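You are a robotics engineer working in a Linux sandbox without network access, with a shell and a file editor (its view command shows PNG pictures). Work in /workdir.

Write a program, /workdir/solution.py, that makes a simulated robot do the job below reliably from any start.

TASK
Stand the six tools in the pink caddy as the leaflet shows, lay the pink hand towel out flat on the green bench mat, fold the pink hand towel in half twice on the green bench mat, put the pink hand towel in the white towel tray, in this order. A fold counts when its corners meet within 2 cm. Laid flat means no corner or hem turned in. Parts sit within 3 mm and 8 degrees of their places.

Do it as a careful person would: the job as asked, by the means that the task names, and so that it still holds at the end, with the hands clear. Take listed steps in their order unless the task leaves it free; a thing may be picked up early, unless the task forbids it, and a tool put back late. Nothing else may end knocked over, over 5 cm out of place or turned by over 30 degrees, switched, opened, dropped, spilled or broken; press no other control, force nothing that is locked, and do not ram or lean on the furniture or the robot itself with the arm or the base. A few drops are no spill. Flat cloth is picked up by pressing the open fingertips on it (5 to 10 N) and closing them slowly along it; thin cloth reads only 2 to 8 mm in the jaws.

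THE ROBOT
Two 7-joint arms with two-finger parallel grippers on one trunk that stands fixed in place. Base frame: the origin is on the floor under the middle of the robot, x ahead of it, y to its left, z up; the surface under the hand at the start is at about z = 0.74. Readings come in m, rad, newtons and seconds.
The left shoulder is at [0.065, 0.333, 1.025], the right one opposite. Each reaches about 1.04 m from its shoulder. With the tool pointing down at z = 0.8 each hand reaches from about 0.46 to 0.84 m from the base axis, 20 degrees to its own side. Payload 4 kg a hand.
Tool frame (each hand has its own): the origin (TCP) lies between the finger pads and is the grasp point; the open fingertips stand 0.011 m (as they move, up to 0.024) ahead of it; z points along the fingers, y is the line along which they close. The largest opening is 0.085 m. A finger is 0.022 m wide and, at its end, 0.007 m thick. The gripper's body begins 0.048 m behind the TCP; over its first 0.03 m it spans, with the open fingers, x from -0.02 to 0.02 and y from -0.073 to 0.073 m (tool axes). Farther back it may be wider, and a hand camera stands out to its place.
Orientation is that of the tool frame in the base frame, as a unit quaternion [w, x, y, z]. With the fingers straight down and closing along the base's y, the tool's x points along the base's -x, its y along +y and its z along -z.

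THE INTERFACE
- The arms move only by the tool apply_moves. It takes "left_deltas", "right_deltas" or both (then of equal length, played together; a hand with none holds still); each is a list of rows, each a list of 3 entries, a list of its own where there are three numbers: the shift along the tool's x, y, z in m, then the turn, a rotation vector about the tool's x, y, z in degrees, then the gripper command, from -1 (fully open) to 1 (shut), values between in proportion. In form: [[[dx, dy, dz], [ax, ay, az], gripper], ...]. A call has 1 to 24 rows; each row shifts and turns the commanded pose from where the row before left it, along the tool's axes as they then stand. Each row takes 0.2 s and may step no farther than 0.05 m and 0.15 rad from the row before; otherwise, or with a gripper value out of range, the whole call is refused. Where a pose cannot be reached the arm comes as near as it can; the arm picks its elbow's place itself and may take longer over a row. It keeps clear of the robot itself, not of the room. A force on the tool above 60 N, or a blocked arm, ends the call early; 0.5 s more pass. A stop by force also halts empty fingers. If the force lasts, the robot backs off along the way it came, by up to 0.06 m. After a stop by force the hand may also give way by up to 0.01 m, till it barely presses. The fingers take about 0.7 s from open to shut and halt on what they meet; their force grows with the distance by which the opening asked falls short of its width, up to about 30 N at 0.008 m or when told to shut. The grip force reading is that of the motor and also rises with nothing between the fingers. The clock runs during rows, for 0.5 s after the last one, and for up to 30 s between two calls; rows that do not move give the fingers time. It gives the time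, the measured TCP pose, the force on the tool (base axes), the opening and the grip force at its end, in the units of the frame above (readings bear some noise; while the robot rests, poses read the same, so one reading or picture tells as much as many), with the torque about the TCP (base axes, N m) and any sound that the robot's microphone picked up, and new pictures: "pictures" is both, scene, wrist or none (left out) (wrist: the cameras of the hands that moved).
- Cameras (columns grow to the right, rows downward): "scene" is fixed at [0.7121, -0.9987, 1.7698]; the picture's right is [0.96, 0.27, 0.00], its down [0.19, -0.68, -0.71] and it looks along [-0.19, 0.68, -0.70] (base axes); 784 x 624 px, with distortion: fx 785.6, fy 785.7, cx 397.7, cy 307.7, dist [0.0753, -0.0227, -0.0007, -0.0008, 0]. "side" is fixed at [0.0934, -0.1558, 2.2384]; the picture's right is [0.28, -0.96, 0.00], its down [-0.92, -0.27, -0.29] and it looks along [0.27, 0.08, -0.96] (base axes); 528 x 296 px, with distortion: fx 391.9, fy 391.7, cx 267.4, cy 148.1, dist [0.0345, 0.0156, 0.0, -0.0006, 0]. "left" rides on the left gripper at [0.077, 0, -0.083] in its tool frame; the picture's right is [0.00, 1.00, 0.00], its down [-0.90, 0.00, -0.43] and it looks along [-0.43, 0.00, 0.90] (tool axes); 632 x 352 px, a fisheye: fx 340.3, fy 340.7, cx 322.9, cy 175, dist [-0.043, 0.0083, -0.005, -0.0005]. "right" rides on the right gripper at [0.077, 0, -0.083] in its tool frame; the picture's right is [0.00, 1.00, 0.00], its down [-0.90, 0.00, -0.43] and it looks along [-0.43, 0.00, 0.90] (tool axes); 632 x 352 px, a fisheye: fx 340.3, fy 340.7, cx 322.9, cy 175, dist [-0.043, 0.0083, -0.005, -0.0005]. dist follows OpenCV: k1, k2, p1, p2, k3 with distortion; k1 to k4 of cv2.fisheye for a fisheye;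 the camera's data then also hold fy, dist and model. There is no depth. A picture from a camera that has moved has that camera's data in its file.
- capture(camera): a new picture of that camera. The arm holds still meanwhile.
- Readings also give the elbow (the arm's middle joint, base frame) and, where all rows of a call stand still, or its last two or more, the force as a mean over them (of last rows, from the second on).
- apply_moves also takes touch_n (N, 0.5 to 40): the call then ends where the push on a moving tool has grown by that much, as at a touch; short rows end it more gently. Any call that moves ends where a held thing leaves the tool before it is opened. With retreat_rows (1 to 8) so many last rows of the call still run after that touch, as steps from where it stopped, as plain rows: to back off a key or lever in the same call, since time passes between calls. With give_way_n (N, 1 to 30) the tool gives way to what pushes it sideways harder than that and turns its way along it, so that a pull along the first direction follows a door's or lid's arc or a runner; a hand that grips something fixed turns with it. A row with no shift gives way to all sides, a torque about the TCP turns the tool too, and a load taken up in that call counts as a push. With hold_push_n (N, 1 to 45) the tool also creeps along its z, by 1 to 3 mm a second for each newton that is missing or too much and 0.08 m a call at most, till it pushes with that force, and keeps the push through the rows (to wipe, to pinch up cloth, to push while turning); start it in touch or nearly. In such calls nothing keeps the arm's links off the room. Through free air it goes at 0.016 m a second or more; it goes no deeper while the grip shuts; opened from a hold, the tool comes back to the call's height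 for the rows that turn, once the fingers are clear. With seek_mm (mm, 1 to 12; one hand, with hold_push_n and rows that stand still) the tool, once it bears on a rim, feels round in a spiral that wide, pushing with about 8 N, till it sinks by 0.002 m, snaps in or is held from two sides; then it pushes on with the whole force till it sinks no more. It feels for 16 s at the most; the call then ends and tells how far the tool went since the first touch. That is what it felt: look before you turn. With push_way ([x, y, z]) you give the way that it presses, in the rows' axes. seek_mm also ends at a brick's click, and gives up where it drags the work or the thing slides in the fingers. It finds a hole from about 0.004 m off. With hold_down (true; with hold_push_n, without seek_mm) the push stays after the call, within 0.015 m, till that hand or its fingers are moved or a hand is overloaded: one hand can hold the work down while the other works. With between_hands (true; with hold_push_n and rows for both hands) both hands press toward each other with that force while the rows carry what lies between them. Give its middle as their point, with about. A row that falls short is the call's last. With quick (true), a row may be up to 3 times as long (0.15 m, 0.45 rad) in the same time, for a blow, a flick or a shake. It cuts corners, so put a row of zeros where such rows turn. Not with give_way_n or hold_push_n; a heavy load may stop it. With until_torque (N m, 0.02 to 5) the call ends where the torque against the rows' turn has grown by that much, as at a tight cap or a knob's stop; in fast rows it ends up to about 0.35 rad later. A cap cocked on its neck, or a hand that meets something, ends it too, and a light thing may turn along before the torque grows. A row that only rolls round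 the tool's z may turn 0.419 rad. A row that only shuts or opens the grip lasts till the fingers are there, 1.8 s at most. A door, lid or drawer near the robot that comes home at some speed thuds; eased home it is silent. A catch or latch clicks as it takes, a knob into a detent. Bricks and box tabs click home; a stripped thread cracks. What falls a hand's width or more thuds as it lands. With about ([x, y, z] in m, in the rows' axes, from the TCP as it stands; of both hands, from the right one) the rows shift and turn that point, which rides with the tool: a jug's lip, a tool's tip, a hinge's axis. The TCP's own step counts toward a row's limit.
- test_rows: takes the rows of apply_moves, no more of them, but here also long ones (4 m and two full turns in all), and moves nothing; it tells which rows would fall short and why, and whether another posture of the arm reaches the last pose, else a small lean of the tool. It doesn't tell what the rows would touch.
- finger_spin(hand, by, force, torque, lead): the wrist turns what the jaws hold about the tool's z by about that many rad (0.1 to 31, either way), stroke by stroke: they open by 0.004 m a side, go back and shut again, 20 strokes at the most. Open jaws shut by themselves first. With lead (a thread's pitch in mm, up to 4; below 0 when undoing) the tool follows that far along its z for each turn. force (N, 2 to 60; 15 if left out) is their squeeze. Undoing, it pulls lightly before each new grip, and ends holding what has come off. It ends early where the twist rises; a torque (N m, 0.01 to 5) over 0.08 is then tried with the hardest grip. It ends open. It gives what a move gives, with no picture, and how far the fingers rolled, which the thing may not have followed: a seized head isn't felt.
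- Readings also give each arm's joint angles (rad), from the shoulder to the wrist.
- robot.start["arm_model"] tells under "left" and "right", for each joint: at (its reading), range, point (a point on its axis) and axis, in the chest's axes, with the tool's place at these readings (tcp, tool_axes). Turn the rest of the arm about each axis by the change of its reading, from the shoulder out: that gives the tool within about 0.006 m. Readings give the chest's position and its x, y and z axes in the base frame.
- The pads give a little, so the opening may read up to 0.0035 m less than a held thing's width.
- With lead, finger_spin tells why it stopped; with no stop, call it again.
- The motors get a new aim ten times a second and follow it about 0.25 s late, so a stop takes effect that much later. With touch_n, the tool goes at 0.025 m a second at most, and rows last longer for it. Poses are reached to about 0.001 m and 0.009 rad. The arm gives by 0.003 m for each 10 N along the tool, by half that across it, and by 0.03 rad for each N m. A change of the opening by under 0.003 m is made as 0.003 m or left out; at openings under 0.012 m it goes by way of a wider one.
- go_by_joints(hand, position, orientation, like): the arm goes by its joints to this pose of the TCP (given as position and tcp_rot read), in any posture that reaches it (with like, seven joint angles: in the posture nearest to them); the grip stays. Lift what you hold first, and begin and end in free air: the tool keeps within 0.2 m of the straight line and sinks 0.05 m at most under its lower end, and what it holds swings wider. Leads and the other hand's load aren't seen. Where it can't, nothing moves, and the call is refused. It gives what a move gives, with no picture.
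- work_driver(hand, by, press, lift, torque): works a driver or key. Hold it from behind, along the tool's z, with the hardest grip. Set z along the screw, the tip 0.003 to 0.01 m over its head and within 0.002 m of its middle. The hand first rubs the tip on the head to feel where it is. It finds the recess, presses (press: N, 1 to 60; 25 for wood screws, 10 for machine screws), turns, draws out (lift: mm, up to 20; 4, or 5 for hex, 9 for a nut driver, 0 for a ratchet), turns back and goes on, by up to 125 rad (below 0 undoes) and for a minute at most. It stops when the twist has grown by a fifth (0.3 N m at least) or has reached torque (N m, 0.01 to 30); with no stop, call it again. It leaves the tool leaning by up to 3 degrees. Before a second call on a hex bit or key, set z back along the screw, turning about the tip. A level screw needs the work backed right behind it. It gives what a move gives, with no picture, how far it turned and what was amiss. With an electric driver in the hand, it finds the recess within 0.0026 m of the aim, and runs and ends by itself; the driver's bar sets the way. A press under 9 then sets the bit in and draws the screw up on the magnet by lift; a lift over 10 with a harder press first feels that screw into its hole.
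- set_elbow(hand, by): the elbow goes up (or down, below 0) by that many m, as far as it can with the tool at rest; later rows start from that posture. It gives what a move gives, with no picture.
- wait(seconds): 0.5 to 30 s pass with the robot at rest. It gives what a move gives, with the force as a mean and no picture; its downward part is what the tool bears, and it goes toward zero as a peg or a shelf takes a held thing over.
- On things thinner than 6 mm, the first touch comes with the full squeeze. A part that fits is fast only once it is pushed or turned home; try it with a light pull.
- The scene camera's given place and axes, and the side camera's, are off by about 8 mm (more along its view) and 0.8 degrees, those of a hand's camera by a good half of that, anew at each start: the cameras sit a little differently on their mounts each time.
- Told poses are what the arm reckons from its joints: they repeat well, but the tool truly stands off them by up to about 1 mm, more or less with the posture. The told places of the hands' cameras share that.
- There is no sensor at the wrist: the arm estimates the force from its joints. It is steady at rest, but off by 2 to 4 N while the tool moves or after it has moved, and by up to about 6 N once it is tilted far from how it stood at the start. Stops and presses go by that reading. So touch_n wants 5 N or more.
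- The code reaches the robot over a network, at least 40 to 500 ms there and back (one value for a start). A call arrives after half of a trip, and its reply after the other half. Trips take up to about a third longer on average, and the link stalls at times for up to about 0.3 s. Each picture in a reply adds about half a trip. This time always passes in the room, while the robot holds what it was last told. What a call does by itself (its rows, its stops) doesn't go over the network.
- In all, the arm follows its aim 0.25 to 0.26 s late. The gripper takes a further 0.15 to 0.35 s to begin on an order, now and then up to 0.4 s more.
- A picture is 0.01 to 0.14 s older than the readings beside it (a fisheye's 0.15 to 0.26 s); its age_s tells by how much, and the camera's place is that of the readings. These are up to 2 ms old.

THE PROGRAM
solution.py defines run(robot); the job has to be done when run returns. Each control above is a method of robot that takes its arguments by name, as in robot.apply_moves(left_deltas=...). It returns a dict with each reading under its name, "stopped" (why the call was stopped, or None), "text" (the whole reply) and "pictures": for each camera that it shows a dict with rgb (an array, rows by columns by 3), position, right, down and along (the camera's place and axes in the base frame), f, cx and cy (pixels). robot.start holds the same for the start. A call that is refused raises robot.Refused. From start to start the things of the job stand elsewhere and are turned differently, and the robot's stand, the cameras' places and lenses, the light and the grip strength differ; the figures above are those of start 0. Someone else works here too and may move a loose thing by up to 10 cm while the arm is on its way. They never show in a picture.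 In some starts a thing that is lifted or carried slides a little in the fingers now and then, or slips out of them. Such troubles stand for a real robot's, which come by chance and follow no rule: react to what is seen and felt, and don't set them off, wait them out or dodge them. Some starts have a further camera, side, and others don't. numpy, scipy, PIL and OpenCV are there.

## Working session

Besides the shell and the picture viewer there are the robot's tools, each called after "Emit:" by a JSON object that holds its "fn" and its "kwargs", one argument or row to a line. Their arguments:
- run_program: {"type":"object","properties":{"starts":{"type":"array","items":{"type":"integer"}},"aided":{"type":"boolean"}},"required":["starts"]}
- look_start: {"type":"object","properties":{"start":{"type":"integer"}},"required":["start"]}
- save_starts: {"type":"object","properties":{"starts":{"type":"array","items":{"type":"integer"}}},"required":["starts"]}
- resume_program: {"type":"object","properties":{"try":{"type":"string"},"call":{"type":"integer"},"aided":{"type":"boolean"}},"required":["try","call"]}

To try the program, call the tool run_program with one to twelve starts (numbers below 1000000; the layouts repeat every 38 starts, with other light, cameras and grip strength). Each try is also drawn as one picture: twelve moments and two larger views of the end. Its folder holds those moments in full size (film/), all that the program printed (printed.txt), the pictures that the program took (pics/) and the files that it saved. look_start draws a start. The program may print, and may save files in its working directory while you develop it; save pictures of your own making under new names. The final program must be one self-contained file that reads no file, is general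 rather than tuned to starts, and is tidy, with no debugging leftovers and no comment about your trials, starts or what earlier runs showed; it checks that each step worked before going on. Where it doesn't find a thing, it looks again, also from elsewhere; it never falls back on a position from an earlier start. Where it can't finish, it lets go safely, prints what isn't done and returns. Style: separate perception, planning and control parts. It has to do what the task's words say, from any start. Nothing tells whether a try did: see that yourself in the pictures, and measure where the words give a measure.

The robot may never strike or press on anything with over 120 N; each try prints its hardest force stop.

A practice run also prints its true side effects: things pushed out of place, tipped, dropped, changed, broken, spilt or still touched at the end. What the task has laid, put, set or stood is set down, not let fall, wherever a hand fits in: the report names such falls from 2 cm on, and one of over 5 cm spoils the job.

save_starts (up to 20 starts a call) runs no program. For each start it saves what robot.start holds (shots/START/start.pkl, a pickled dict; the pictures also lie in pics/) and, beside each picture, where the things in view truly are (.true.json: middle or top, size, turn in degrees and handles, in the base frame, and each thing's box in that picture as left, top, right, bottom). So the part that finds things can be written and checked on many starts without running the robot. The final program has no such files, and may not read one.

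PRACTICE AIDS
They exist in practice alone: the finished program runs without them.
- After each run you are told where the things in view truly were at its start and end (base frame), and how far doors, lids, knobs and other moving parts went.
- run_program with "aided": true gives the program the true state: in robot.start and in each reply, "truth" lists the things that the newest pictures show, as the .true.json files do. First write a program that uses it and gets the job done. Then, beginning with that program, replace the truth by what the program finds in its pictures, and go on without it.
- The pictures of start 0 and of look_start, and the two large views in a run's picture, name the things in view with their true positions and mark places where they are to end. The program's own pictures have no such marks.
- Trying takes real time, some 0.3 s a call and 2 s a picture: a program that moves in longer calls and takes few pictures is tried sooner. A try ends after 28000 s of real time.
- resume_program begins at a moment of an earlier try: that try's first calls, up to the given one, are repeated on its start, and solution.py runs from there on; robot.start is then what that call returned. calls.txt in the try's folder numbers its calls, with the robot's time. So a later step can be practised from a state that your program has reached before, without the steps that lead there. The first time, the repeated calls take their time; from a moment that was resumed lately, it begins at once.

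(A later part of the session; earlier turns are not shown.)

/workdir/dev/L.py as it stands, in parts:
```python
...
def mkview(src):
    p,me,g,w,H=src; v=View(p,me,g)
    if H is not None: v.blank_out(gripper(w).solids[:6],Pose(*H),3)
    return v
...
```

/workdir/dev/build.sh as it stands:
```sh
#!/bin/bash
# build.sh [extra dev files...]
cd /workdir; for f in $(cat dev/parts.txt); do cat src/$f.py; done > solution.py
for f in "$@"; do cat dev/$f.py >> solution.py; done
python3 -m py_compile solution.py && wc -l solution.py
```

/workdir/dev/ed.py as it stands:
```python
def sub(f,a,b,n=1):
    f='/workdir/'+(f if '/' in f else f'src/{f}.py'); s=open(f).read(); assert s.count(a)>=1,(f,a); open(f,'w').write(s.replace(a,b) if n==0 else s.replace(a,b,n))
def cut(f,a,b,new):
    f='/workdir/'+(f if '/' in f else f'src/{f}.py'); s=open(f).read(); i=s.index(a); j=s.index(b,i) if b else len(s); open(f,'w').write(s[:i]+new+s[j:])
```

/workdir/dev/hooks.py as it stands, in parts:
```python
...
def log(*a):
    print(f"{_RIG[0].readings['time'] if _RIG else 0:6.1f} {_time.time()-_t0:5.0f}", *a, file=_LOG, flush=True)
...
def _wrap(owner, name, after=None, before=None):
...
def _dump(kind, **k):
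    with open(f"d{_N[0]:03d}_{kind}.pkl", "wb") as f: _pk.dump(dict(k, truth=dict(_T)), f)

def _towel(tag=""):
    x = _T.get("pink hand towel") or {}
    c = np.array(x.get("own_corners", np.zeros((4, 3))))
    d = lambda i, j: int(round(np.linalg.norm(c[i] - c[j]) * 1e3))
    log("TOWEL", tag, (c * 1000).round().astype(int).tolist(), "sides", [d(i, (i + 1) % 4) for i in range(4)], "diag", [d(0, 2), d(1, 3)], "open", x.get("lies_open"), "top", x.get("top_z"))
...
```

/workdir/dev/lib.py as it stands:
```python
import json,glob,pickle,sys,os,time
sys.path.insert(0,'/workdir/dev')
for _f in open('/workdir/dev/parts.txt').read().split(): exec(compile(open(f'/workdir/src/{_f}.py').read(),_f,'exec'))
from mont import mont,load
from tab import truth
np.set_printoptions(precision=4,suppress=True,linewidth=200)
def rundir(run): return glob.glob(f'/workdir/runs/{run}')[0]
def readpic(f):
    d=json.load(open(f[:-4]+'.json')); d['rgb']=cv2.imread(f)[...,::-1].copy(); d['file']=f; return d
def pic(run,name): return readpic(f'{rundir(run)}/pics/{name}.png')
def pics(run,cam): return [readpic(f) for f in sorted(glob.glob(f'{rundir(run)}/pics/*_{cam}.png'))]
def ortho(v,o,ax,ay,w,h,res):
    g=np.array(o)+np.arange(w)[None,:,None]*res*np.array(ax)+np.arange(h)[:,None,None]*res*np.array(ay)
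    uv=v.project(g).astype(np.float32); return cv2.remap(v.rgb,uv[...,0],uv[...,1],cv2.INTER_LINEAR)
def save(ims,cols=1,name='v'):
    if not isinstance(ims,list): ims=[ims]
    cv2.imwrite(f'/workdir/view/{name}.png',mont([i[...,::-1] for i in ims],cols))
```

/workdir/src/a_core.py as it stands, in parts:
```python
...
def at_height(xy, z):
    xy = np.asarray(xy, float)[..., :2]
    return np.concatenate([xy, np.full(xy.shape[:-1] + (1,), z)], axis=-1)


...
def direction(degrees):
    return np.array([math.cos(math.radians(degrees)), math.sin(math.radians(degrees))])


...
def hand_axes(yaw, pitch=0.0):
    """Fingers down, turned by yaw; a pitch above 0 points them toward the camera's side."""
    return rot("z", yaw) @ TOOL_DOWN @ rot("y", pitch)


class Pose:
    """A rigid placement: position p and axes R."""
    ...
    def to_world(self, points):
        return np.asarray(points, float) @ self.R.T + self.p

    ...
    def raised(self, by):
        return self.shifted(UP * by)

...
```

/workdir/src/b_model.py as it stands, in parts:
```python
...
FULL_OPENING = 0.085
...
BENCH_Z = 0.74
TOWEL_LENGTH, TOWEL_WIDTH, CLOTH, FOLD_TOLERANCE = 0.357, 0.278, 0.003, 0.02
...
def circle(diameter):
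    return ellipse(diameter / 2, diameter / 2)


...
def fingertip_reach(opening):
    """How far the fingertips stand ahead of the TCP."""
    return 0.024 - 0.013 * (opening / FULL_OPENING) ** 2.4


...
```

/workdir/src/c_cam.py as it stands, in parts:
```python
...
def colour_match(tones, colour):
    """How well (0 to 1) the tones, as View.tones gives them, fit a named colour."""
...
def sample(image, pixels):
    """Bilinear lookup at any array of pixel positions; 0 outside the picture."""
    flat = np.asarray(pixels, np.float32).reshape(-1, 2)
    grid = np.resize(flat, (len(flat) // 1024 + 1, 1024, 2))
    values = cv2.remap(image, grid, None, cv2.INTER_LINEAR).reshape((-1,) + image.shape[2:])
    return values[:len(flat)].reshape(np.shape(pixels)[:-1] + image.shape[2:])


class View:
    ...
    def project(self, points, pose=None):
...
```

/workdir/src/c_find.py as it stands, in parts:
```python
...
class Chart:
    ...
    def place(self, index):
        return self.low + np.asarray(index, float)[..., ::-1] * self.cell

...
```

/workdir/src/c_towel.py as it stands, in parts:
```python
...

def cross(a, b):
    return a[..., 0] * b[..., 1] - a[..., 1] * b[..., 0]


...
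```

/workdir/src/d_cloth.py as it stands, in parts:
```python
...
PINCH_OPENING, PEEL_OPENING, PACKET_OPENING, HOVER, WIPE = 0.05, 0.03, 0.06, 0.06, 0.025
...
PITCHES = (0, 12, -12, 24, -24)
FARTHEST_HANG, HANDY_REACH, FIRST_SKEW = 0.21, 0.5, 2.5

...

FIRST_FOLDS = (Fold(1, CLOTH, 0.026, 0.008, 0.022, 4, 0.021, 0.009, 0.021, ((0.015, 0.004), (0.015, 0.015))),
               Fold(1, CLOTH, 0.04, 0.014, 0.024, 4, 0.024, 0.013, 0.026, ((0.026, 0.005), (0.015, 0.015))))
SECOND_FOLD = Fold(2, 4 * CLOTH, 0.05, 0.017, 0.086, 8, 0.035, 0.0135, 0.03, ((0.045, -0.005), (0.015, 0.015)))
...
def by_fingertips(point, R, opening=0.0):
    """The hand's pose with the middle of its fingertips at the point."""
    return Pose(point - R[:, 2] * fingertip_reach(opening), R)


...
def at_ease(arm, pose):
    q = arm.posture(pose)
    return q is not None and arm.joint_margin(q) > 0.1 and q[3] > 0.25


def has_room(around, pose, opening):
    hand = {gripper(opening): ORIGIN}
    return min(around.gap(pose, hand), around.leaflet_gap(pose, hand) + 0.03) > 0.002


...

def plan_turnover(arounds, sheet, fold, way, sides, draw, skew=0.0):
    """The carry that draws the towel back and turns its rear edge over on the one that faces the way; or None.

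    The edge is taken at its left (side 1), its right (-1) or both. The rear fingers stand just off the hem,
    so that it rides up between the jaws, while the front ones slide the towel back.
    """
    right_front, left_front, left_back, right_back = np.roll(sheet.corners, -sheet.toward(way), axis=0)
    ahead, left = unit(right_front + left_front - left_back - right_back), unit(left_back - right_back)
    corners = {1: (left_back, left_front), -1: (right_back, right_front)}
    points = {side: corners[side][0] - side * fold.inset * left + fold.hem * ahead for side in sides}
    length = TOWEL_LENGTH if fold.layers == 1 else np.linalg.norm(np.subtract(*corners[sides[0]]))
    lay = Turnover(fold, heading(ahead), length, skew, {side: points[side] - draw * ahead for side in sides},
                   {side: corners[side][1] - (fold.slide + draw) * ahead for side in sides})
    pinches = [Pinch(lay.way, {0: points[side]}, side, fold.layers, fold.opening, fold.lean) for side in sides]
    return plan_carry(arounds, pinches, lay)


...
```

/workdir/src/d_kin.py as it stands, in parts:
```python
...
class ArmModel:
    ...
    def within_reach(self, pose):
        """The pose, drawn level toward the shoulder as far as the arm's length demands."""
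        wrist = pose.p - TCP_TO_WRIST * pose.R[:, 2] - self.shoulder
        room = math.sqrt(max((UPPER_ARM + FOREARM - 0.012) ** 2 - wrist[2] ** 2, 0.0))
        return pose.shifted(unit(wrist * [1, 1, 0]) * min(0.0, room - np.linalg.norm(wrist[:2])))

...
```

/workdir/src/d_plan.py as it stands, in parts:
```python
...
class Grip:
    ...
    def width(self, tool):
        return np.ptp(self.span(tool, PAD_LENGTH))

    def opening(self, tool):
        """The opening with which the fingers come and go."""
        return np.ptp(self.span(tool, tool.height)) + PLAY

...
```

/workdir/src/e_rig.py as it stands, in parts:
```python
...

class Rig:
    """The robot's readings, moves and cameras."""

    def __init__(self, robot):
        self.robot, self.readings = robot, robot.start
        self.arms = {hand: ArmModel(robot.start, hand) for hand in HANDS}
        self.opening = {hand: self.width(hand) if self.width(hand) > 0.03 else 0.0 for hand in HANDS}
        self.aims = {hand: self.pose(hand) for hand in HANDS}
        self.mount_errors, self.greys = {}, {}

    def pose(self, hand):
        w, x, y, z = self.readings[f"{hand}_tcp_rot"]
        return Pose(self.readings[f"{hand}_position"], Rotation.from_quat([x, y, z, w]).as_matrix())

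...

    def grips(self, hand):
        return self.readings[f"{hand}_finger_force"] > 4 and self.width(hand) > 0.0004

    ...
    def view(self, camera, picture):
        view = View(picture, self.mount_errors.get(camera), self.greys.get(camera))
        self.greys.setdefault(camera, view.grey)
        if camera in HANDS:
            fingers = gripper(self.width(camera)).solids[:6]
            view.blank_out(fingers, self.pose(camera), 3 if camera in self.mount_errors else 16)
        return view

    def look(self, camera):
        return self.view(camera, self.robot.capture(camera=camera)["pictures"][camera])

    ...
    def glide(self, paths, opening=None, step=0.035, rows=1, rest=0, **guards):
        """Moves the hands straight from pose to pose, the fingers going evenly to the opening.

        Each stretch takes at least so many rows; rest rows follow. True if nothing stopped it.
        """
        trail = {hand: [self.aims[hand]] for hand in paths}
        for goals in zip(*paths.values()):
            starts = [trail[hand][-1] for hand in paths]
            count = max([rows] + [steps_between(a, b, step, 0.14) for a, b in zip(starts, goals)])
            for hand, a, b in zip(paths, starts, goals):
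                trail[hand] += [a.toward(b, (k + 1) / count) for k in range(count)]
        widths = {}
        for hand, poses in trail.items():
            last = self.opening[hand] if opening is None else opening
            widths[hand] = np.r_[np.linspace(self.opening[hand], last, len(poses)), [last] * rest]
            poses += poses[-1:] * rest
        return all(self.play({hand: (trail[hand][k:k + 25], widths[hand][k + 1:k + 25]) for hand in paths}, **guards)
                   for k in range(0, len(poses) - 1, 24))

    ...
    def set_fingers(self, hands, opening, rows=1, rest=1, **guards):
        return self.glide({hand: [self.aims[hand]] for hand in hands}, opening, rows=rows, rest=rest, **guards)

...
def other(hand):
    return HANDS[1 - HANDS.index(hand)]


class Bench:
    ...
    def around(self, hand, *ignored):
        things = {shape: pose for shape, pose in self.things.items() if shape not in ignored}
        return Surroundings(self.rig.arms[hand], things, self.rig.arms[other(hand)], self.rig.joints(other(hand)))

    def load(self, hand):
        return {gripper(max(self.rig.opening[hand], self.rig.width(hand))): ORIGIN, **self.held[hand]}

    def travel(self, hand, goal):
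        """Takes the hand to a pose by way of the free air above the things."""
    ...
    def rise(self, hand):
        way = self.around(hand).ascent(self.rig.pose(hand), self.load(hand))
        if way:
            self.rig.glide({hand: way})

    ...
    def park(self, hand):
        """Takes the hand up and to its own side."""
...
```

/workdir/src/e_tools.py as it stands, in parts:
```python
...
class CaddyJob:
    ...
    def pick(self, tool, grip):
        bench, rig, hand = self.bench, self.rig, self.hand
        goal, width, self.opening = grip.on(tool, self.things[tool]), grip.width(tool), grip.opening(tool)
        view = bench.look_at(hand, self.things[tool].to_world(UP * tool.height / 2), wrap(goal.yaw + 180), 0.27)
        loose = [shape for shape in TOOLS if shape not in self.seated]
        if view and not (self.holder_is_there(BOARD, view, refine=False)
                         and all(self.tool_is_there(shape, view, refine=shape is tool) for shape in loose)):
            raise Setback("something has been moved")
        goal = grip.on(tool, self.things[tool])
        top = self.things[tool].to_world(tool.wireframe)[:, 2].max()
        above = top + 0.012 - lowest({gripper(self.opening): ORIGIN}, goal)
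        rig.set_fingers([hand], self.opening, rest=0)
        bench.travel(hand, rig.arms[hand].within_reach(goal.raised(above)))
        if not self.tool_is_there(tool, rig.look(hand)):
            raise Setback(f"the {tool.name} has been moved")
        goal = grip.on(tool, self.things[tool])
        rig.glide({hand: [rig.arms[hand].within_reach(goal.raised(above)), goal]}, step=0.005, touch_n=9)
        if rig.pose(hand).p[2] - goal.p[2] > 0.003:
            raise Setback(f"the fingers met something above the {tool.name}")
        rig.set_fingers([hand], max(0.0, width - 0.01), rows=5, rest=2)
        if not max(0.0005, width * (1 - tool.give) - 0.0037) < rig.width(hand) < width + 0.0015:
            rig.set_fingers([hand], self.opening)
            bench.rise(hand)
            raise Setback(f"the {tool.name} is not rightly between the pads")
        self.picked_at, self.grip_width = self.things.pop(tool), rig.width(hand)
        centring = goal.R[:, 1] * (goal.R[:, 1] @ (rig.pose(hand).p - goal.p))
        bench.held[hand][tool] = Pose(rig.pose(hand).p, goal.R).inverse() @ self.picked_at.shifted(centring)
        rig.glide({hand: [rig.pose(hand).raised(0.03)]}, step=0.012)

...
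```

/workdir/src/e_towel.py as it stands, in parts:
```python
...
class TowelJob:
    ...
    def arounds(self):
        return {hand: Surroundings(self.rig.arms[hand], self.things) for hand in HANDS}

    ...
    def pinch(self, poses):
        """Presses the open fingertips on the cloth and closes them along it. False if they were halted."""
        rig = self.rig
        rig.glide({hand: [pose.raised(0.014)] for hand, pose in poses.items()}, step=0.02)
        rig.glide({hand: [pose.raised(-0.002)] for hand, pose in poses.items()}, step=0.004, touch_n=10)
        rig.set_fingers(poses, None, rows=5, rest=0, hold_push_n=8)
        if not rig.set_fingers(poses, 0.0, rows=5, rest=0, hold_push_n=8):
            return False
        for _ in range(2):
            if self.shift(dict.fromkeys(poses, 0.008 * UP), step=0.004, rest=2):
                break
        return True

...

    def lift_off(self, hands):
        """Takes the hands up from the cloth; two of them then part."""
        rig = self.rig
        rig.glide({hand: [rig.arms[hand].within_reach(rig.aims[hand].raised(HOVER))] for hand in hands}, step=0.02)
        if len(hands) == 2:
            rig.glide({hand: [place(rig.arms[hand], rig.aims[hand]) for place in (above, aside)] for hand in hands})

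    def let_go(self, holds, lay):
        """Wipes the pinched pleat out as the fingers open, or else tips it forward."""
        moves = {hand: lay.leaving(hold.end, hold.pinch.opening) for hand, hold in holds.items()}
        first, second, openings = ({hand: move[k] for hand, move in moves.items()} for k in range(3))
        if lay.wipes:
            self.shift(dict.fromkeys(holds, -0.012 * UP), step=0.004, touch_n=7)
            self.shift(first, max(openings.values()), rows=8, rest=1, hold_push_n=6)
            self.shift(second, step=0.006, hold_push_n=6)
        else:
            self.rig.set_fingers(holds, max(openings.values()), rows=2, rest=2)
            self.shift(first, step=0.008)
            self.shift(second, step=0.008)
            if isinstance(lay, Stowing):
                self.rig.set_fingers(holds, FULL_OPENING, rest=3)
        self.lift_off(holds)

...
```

```bash
cd /workdir; python - <<'E'
exec(open('/workdir/dev/ed.py').read())
sub('e_rig','''class Rig:
''','''def finger_steps(first, last, count):
    """Even openings from the first to the last. None is a narrow one: a halt there leaves the grip weak."""
    steps = np.linspace(first, last, count)
    return np.where(steps < 0.012, min(first, last), steps)


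class Rig:
''')
sub('e_rig','np.r_[np.linspace(self.opening[hand], last, len(poses)), [last] * rest]','np.r_[finger_steps(self.opening[hand], last, len(poses)), [last] * rest]')
sub('e_rig','''    def grips(self, hand):
        return self.readings[f"{hand}_finger_force"] > 4 and''','''    def grips(self, hand, force=4):
        return self.readings[f"{hand}_finger_force"] > force and''')
sub('e_tools','''        if not max(0.0005, width * (1 - tool.give) - 0.0037) < rig.width(hand) < width + 0.0015:''','''        if not (rig.grips(hand, 8) and width * (1 - tool.give) - 0.0037 < rig.width(hand) < width + 0.0015):''')
sub('e_towel','rig.set_fingers(poses, 0.0, rows=5, rest=0, hold_push_n=8)','rig.set_fingers(poses, 0.0, rows=7, rest=0, hold_push_n=8)')
sub('d_cloth','0.021, 0.009, 0.021','0.021, 0.006, 0.021')
sub('d_cloth','0.024, 0.013, 0.026','0.024, 0.01, 0.026')
sub('d_cloth','0.21, 0.5, 2.5','0.21, 0.5, 2.4')
E
cat dev/ed.py; cat dev/L.py | head -40; grep -n "def mkview" -A14 dev/*.py | head -30; grep -n "def gripper" -B3 -A28 src/b_model.py; grep -n "towel" src/b_model.py src/a_core.py
```

```text
def sub(f,a,b,n=1):
    f='/workdir/'+(f if '/' in f else f'src/{f}.py'); s=open(f).read(); assert s.count(a)>=1,(f,a); open(f,'w').write(s.replace(a,b) if n==0 else s.replace(a,b,n))
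def cut(f,a,b,new):
    f='/workdir/'+(f if '/' in f else f'src/{f}.py'); s=open(f).read(); i=s.index(a); j=s.index(b,i) if b else len(s); open(f,'w').write(s[:i]+new+s[j:])
exec(open('/workdir/dev/lib.py').read())
cal=pickle.load(open('/workdir/dev/cal005.pkl','rb'))
TN={t.name:t for t in TOOLS}
def true_world(T):
    W={}
    for t in TOOLS:
        x=T.get(t.name)
        if x and not x['tilt']: W[t]=upright(x['centre'],x['foot_top_z'][0],x['yaw'])
    for sh,n in((CADDY,'manicure caddy'),(BOARD,'left manicure caddy parts board')): W[sh]=upright(T[n]['centre'],0.74,T[n]['yaw'])
    W[MAT]=upright(T['green bench mat']['top'],0.74,0); W[TRAY]=upright(T['towel tray']['top'],0.74,T['towel tray']['yaw'])
    return W
def overlay(s,sc=2,im=None,col=(0,255,255)):
    if im is None: im=cv2.resize(s.view.rgb,None,fx=sc,fy=sc,interpolation=cv2.INTER_CUBIC)
    for pts,al,c,mid,h in expected_edges(s):
        for u in s.view.project(s.pose.to_world(pts),s.camera): cv2.circle(im,(int((u[0]+.5)*sc),int((u[1]+.5)*sc)),1 if sc>2 else 0,col,-1)
    return im
def draw(v,W,sc=2):
    im=None
    for sh,P in W.items(): im=overlay(Sighting(v,sh,P,without(W,sh)),sc,im)
    return im

def err(P,Q,per=360):
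    if P is None: return 'None'
    return f"({(P.p[0]-Q.p[0])*1e3:.1f},{(P.p[1]-Q.p[1])*1e3:.1f},{(P.p[2]-Q.p[2])*1e3:.0f},{wrap(P.yaw-Q.yaw,per):.1f})"

def mkview(src):
    p,me,g,w,H=src; v=View(p,me,g)
    if H is not None: v.blank_out(gripper(w).solids[:6],Pose(*H),3)
    return v
def helds(pat):
    for f in sorted(glob.glob(f'/workdir/runs/{pat}_held.pkl')):
        d=pickle.load(open(f,'rb')); d['f']=f.split('/')[-2][:12]+'/'+f.split('/')[-1][:4]; d['tool']=TN[d['tool']]; d['held']=Pose(*d['held']); d['hand']=Pose(*d['hand']); yield d
def mount(run):
    l=[x for x in open(rundir(run)+'/log.txt') if ' calibrate' in x][0]; return np.array([float(t) for t in l.split('[')[1].split(']')[0].split()][:6])*1e-3
def views(run,cam='left'):
    P=pics(run,cam); g=View(P[0]).grey; me=mount(run) if cam=='left' else None
    for p in P[1:]:
        v=View(p,me,g); v.file=p['file']; yield v
def crop(im,uv,half,sc):
    im=cv2.copyMakeBorder(im,half*sc,half*sc,half*sc,half*sc,0); x,y=int(uv[0]*sc),int(uv[1]*sc); return im[y:y+2*half*sc,x:x+2*half*sc]
dev/L.py:26:def mkview(src):
dev/L.py-27-    p,me,g,w,H=src; v=View(p,me,g)
dev/L.py-28-    if H is not None: v.blank_out(gripper(w).solids[:6],Pose(*H),3)
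dev/L.py-29-    return v
dev/L.py-30-def helds(pat):
dev/L.py-31-    for f in sorted(glob.glob(f'/workdir/runs/{pat}_held.pkl')):
dev/L.py-32-        d=pickle.load(open(f,'rb')); d['f']=f.split('/')[-2][:12]+'/'+f.split('/')[-1][:4]; d['tool']=TN[d['tool']]; d['held']=Pose(*d['held']); d['hand']=Pose(*d['hand']); yield d
dev/L.py-33-def mount(run):
dev/L.py-34-    l=[x for x in open(rundir(run)+'/log.txt') if ' calibrate' in x][0]; return np.array([float(t) for t in l.split('[')[1].split(']')[0].split()][:6])*1e-3
dev/L.py-35-def views(run,cam='left'):
dev/L.py-36-    P=pics(run,cam); g=View(P[0]).grey; me=mount(run) if cam=='left' else None
dev/L.py-37-    for p in P[1:]:
dev/L.py-38-        v=View(p,me,g); v.file=p['file']; yield v
dev/L.py-39-def crop(im,uv,half,sc):
dev/L.py-40-    im=cv2.copyMakeBorder(im,half*sc,half*sc,half*sc,half*sc,0); x,y=int(uv[0]*sc),int(uv[1]*sc); return im[y:y+2*half*sc,x:x+2*half*sc]
243-    return 0.024 - 0.013 * (opening / FULL_OPENING) ** 2.4
244-
245-
246:def gripper(opening):
247-    return gripper_opened_by(round(max(opening, 0.0) * 1000))
248-
249-
250-@functools.cache
251:def gripper_opened_by(millimetres):
252-    """Fingers, their links, body, wrist and camera, in the tool frame."""
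253-    half, tip = millimetres / 2000, fingertip_reach(millimetres / 1000)
254-    solids = []
255-    for side in (-1, 1):
256-        solids += [block((-0.011, 0.011), (side * half, side * (half + 0.008)), (tip - 0.018, tip)),
257-                   block((-0.011, 0.011), (side * half, side * (half + 0.015)), (tip - 0.04, tip - 0.018)),
258-                   block((-0.02, 0.02), (side * (half + 0.004), side * (half + 0.03)), (-0.048, tip - 0.04))]
259-    span = min(0.073, half + 0.052)
260-    return Shape("gripper", solids + [
261-        block((-0.02, 0.02), (-span, span), (-0.11, -0.048)),
262-        Solid(None, ellipse(0.046, 0.046, 8), -0.24, -0.078),
263-        block((-0.055, 0), (-0.017, 0.017), (-0.125, -0.082)),
264-        block((0.04, 0.102), (-0.015, 0.015), (-0.125, -0.075)),
265-        block((0.03, 0.082), (-0.047, 0.047), (-0.175, -0.13))])
src/b_model.py:17:    "towel": ((-36, -7), (0.25, 1.1), (0.1, 2.0)),
src/b_model.py:18:    "washed-out towel": ((-62, -22), (0.1, 0.34), (0.9, 2.0)),
src/b_model.py:214:TRAY = Shape("towel tray", [Solid("white", rounded_box(0.215, 0.265, 0.02), -0.002, -0.001)]
src/a_core.py:1:"""Fills the manicure caddy, then spreads the hand towel, folds it twice and puts it in the tray.
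```

```bash
cd /workdir; cat > dev/t50.py <<'E'
exec(open('/workdir/dev/L.py').read())
def draped(view, pose, width):
    tip = fingertip_reach(width)
    shares=[]
    for side in (-1,1):
        pts=np.array([[x, side*(width/2+0.003), tip-z] for x in np.linspace(-0.006,0.006,4) for z in np.linspace(0.004,0.03,10)])
        shares.append(sample(colour_match(view.image_tones,"towel"), view.project(pose.to_world(pts))).mean())
    return max(shares), pts
out=[]
for f in sorted(glob.glob('/workdir/runs/070_*/d*_towel.pkl')+glob.glob('/workdir/runs/069_*/d*_towel.pkl')):
    d=pickle.load(open(f,'rb')); src=d['view']; v=mkview(src)
    out.append((round(float(draped(v,Pose(*src[4]),src[3])[0]),2),f[14:]))
out.sort(reverse=True); print(len(out)); [print(o) for o in out[:14]]
d=pickle.load(open(sorted(glob.glob('/workdir/runs/070_start203/d*_towel.pkl'))[-1],'rb')); src=d['view']; v=mkview(src)
im=cv2.resize(v.rgb,None,fx=2,fy=2,interpolation=cv2.INTER_CUBIC)
for u in v.project(Pose(*src[4]).to_world(draped(v,Pose(*src[4]),src[3])[1])): cv2.circle(im,(int(u[0]*2),int(u[1]*2)),1,(0,255,255),-1)
save(im,'v') if 0 else cv2.imwrite('/workdir/view/v.png',im[...,::-1])
E
timeout 200 python dev/t50.py
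```

```text
206
(0.35, '070_start203/d252_towel.pkl')
(0.34, '070_start203/d277_towel.pkl')
(0.33, '070_start203/d302_towel.pkl')
(0.33, '070_start203/d227_towel.pkl')
(0.31, '070_start203/d325_towel.pkl')
(0.0, '070_start217/d259_towel.pkl')
(0.0, '070_start217/d240_towel.pkl')
(0.0, '070_start217/d228_towel.pkl')
(0.0, '070_start217/d207_towel.pkl')
(0.0, '070_start217/d183_towel.pkl')
(0.0, '070_start217/d160_towel.pkl')
(0.0, '070_start217/d137_towel.pkl')
(0.0, '070_start216/d266_towel.pkl')
(0.0, '070_start216/d247_towel.pkl')
```

View /workdir/view/v.png

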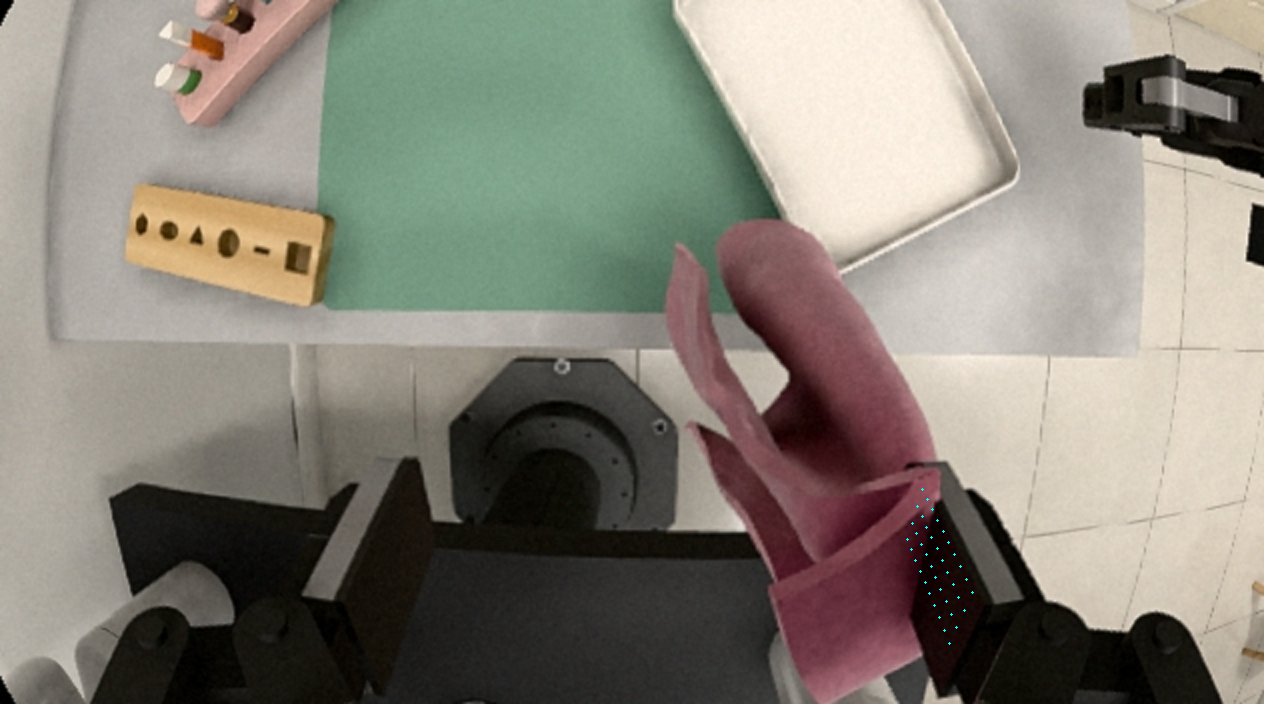

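```bash
cd /workdir; python - <<'E'
exec(open('/workdir/dev/ed.py').read())
sub('c_towel','''def cross(a, b):''','''def clings_to_fingers(view, hand, opening):
    """Whether the hand's own camera shows cloth on the pad of an open finger."""
    pads = [[[x, side * (opening / 2 + 0.003), fingertip_reach(opening) - back] for side in (-1, 1)]
            for x in np.linspace(-0.006, 0.006, 4) for back in np.linspace(0.005, 0.03, 10)]
    return sample(colour_match(view.image_tones, "towel"), view.project(hand.to_world(pads))).mean(axis=0).max() > 0.15


def cross(a, b):''')
sub('d_cloth','''def plan_turnover(''','''def plan_holding_down(around, lay):
    """A pose in which a hand's open fingertips stand on the middle of the cloth just laid; or None."""
    point = at_height(lay.end - 0.2 * direction(lay.way), BENCH_Z + CLOTH)
    poses = (by_fingertips(point, hand_axes(yaw, 0), PINCH_OPENING) for yaw in (180, 90, 270, 0))
    return next((pose for pose in poses if has_room(around, pose, PINCH_OPENING) and at_ease(around.arm, pose)), None)


def plan_turnover(''')
cut('e_towel','''    def lift_off(self, hands):''','''    def let_go(''','''    def strip(self, hand, lay):
        """Pulls a hand out of cloth that clings to it, while the other hand holds the towel down."""
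        rig, helper = self.rig, other(hand)
        pose = plan_holding_down(self.arounds()[helper], lay)
        if pose is not None:
            rig.set_fingers([helper], PINCH_OPENING, rest=0)
            self.bench.travel(helper, pose.raised(0.03))
            rig.glide({helper: [pose.raised(-0.004)]}, step=0.004, touch_n=10)
            rig.glide({hand: [rig.arms[hand].within_reach(rig.aims[hand].raised(0.25))]}, step=0.02)
            self.bench.rise(helper)
            self.bench.park(hand)

    def lift_off(self, hands, laid=None):
        """Takes the hands up from the cloth, and sees that none takes along what was laid; two of them then part."""
        rig = self.rig
        rig.glide({hand: [rig.arms[hand].within_reach(rig.aims[hand].raised(HOVER))] for hand in hands}, step=0.02)
        for hand in hands if laid else ():
            if clings_to_fingers(rig.look(hand), rig.pose(hand), rig.width(hand)):
                return self.strip(hand, laid)
        if len(hands) == 2:
            rig.glide({hand: [place(rig.arms[hand], rig.aims[hand]) for place in (above, aside)] for hand in hands})

''')
sub('e_towel','''                self.rig.set_fingers(holds, FULL_OPENING, rest=3)
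        self.lift_off(holds)''','''                self.rig.set_fingers(holds, FULL_OPENING, rest=3)
        self.lift_off(holds, lay if lay.wipes else None)''')
E
sed -n 80,140p dev/hooks.py; grep -n "def to_world" -A3 src/a_core.py; cat dev/skip.py dev/lim.py dev/film.py
```

```text
    _dump("towel", view=job.view.src, outline=r, things={sh.name: (P.p, P.R) for sh, P in job.things.items()}, place=job.place, ways=list(job.ways))
_wrap(TowelJob, "look", _looked)
def _carry(job, holds, lay, *a, **k):
    fold = isinstance(lay, Turnover)
    log("CARRY", *[f"{h} {H.pose.p} yaw {wrap(H.pose.yaw+180):.0f} cost {H.cost:.1f}" for h, H in holds.items()], "way", lay.way + 180 * isinstance(lay, Stowing), "kind", ("F" if fold else "L") + str(next(iter(holds.values())).pinch.layers))
    _dump("carry", holds={h: (H.pose.p, H.pose.R) for h, H in holds.items()})
_wrap(TowelJob, "carry", None, _carry); _wrap(TowelJob, "turn_over", None, _carry)
_wrap(TowelJob, "slide", None, lambda job, hand, path: log("CARRY", hand, "way", job.ways[1] + wrap(path[-1].yaw - path[0].yaw), "kind S4"))
def _co(r, view, corner, endward, sideward, inset, z):
    x = _T.get("pink hand towel") or {}; c = np.array(x.get("own_corners", np.zeros((4, 3))))[:, :2]
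    near = c[np.linalg.norm(c - corner, axis=1) < 0.045]; M = np.array([endward, sideward])
    log("CORNER", None if r is None else (M @ r * 1e3).round(1), "true", ((near - corner) @ M.T * 1e3).round(1).tolist())
    _dump("corner", view=view.src, args=(corner, endward, sideward, inset, z))
_wrap(G, "corner_offset", _co)
_wrap(G, "calibrate", lambda r, views, things, *a, **k: _dump("calib", views=[v.src for v in views], things={sh.name: (P.p, P.R) for sh, P in things.items()}, error=r[0]))
_wrap(G, "corner_spread", lambda r, *a: log("VERDICT est%.0f" % (r * 1e3)))
_wrap(G, "has_flap", lambda r, *a: r and log("VERDICT flap"))
_wrap(Sheet, "is_folded", lambda r, s, n: r or log("VERDICT notfolded", n))
76:    def to_world(self, points):
77-        return np.asarray(points, float) @ self.R.T + self.p
78-
79-    def to_local(self, points):

def _skip(self):
    self.bench.park(other(self.hand)); self.find_holders(); self.calibrate()
    for tool in TOOLS:
        x = _T.get(tool.name)
        if x and not x["tilt"]: self.things[tool] = upright(x["centre"], x["foot_top_z"][0], x["yaw"])
CaddyJob.run = _skip
def _limit(rig, *a, **k):
    if _time.time() - _t0 > 2500: raise GivenUp("time")
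_wrap(Rig, "call", None, _limit)

_glide = Rig.glide; _FILM = [False]
def _g(rig, paths, *a, **k):
    n = len(next(iter(paths.values())))
    if n == 5 and _FILM[0]: _towel("hang")
    r = _glide(rig, paths, *a, **k)
    if n == 4 and _FILM[0]: _towel("laid")
    return r
Rig.glide = _g
def _cf(job, holds, lay, *a): _FILM[0] = 1
def _cf0(r, job, holds, lay, *a): _FILM[0] = 0
_wrap(TowelJob, "turn_over", _cf0, _cf)
```

```bash
cd /workdir; cat >> dev/hooks.py <<'E'
def _cl(r, view, hand, opening):
    _dump("cling", view=view.src)
    if r: log("VERDICT clings")
_wrap(G, "clings_to_fingers", _cl)
E
cat > dev/x_cling.py <<'E'
import os as _os
_cl0 = clings_to_fingers; _once = [int(_os.getcwd().split("start")[-1].split("_")[0]) in (228, 247)]
def clings_to_fingers(*a):
    r = _cl0(*a)
    if _once[0]: _once[0] = False; log("VERDICT forced"); return True
    return r
E
sed -i 's/> 2500/> 1200/' dev/lim.py; dev/build.sh hooks skip film lim x_cling; timeout 100 python dev/names.py | tail -5
```

```text
2903 solution.py
undefined self top
unused ['run']
unused methods []
unknown self attrs []
```

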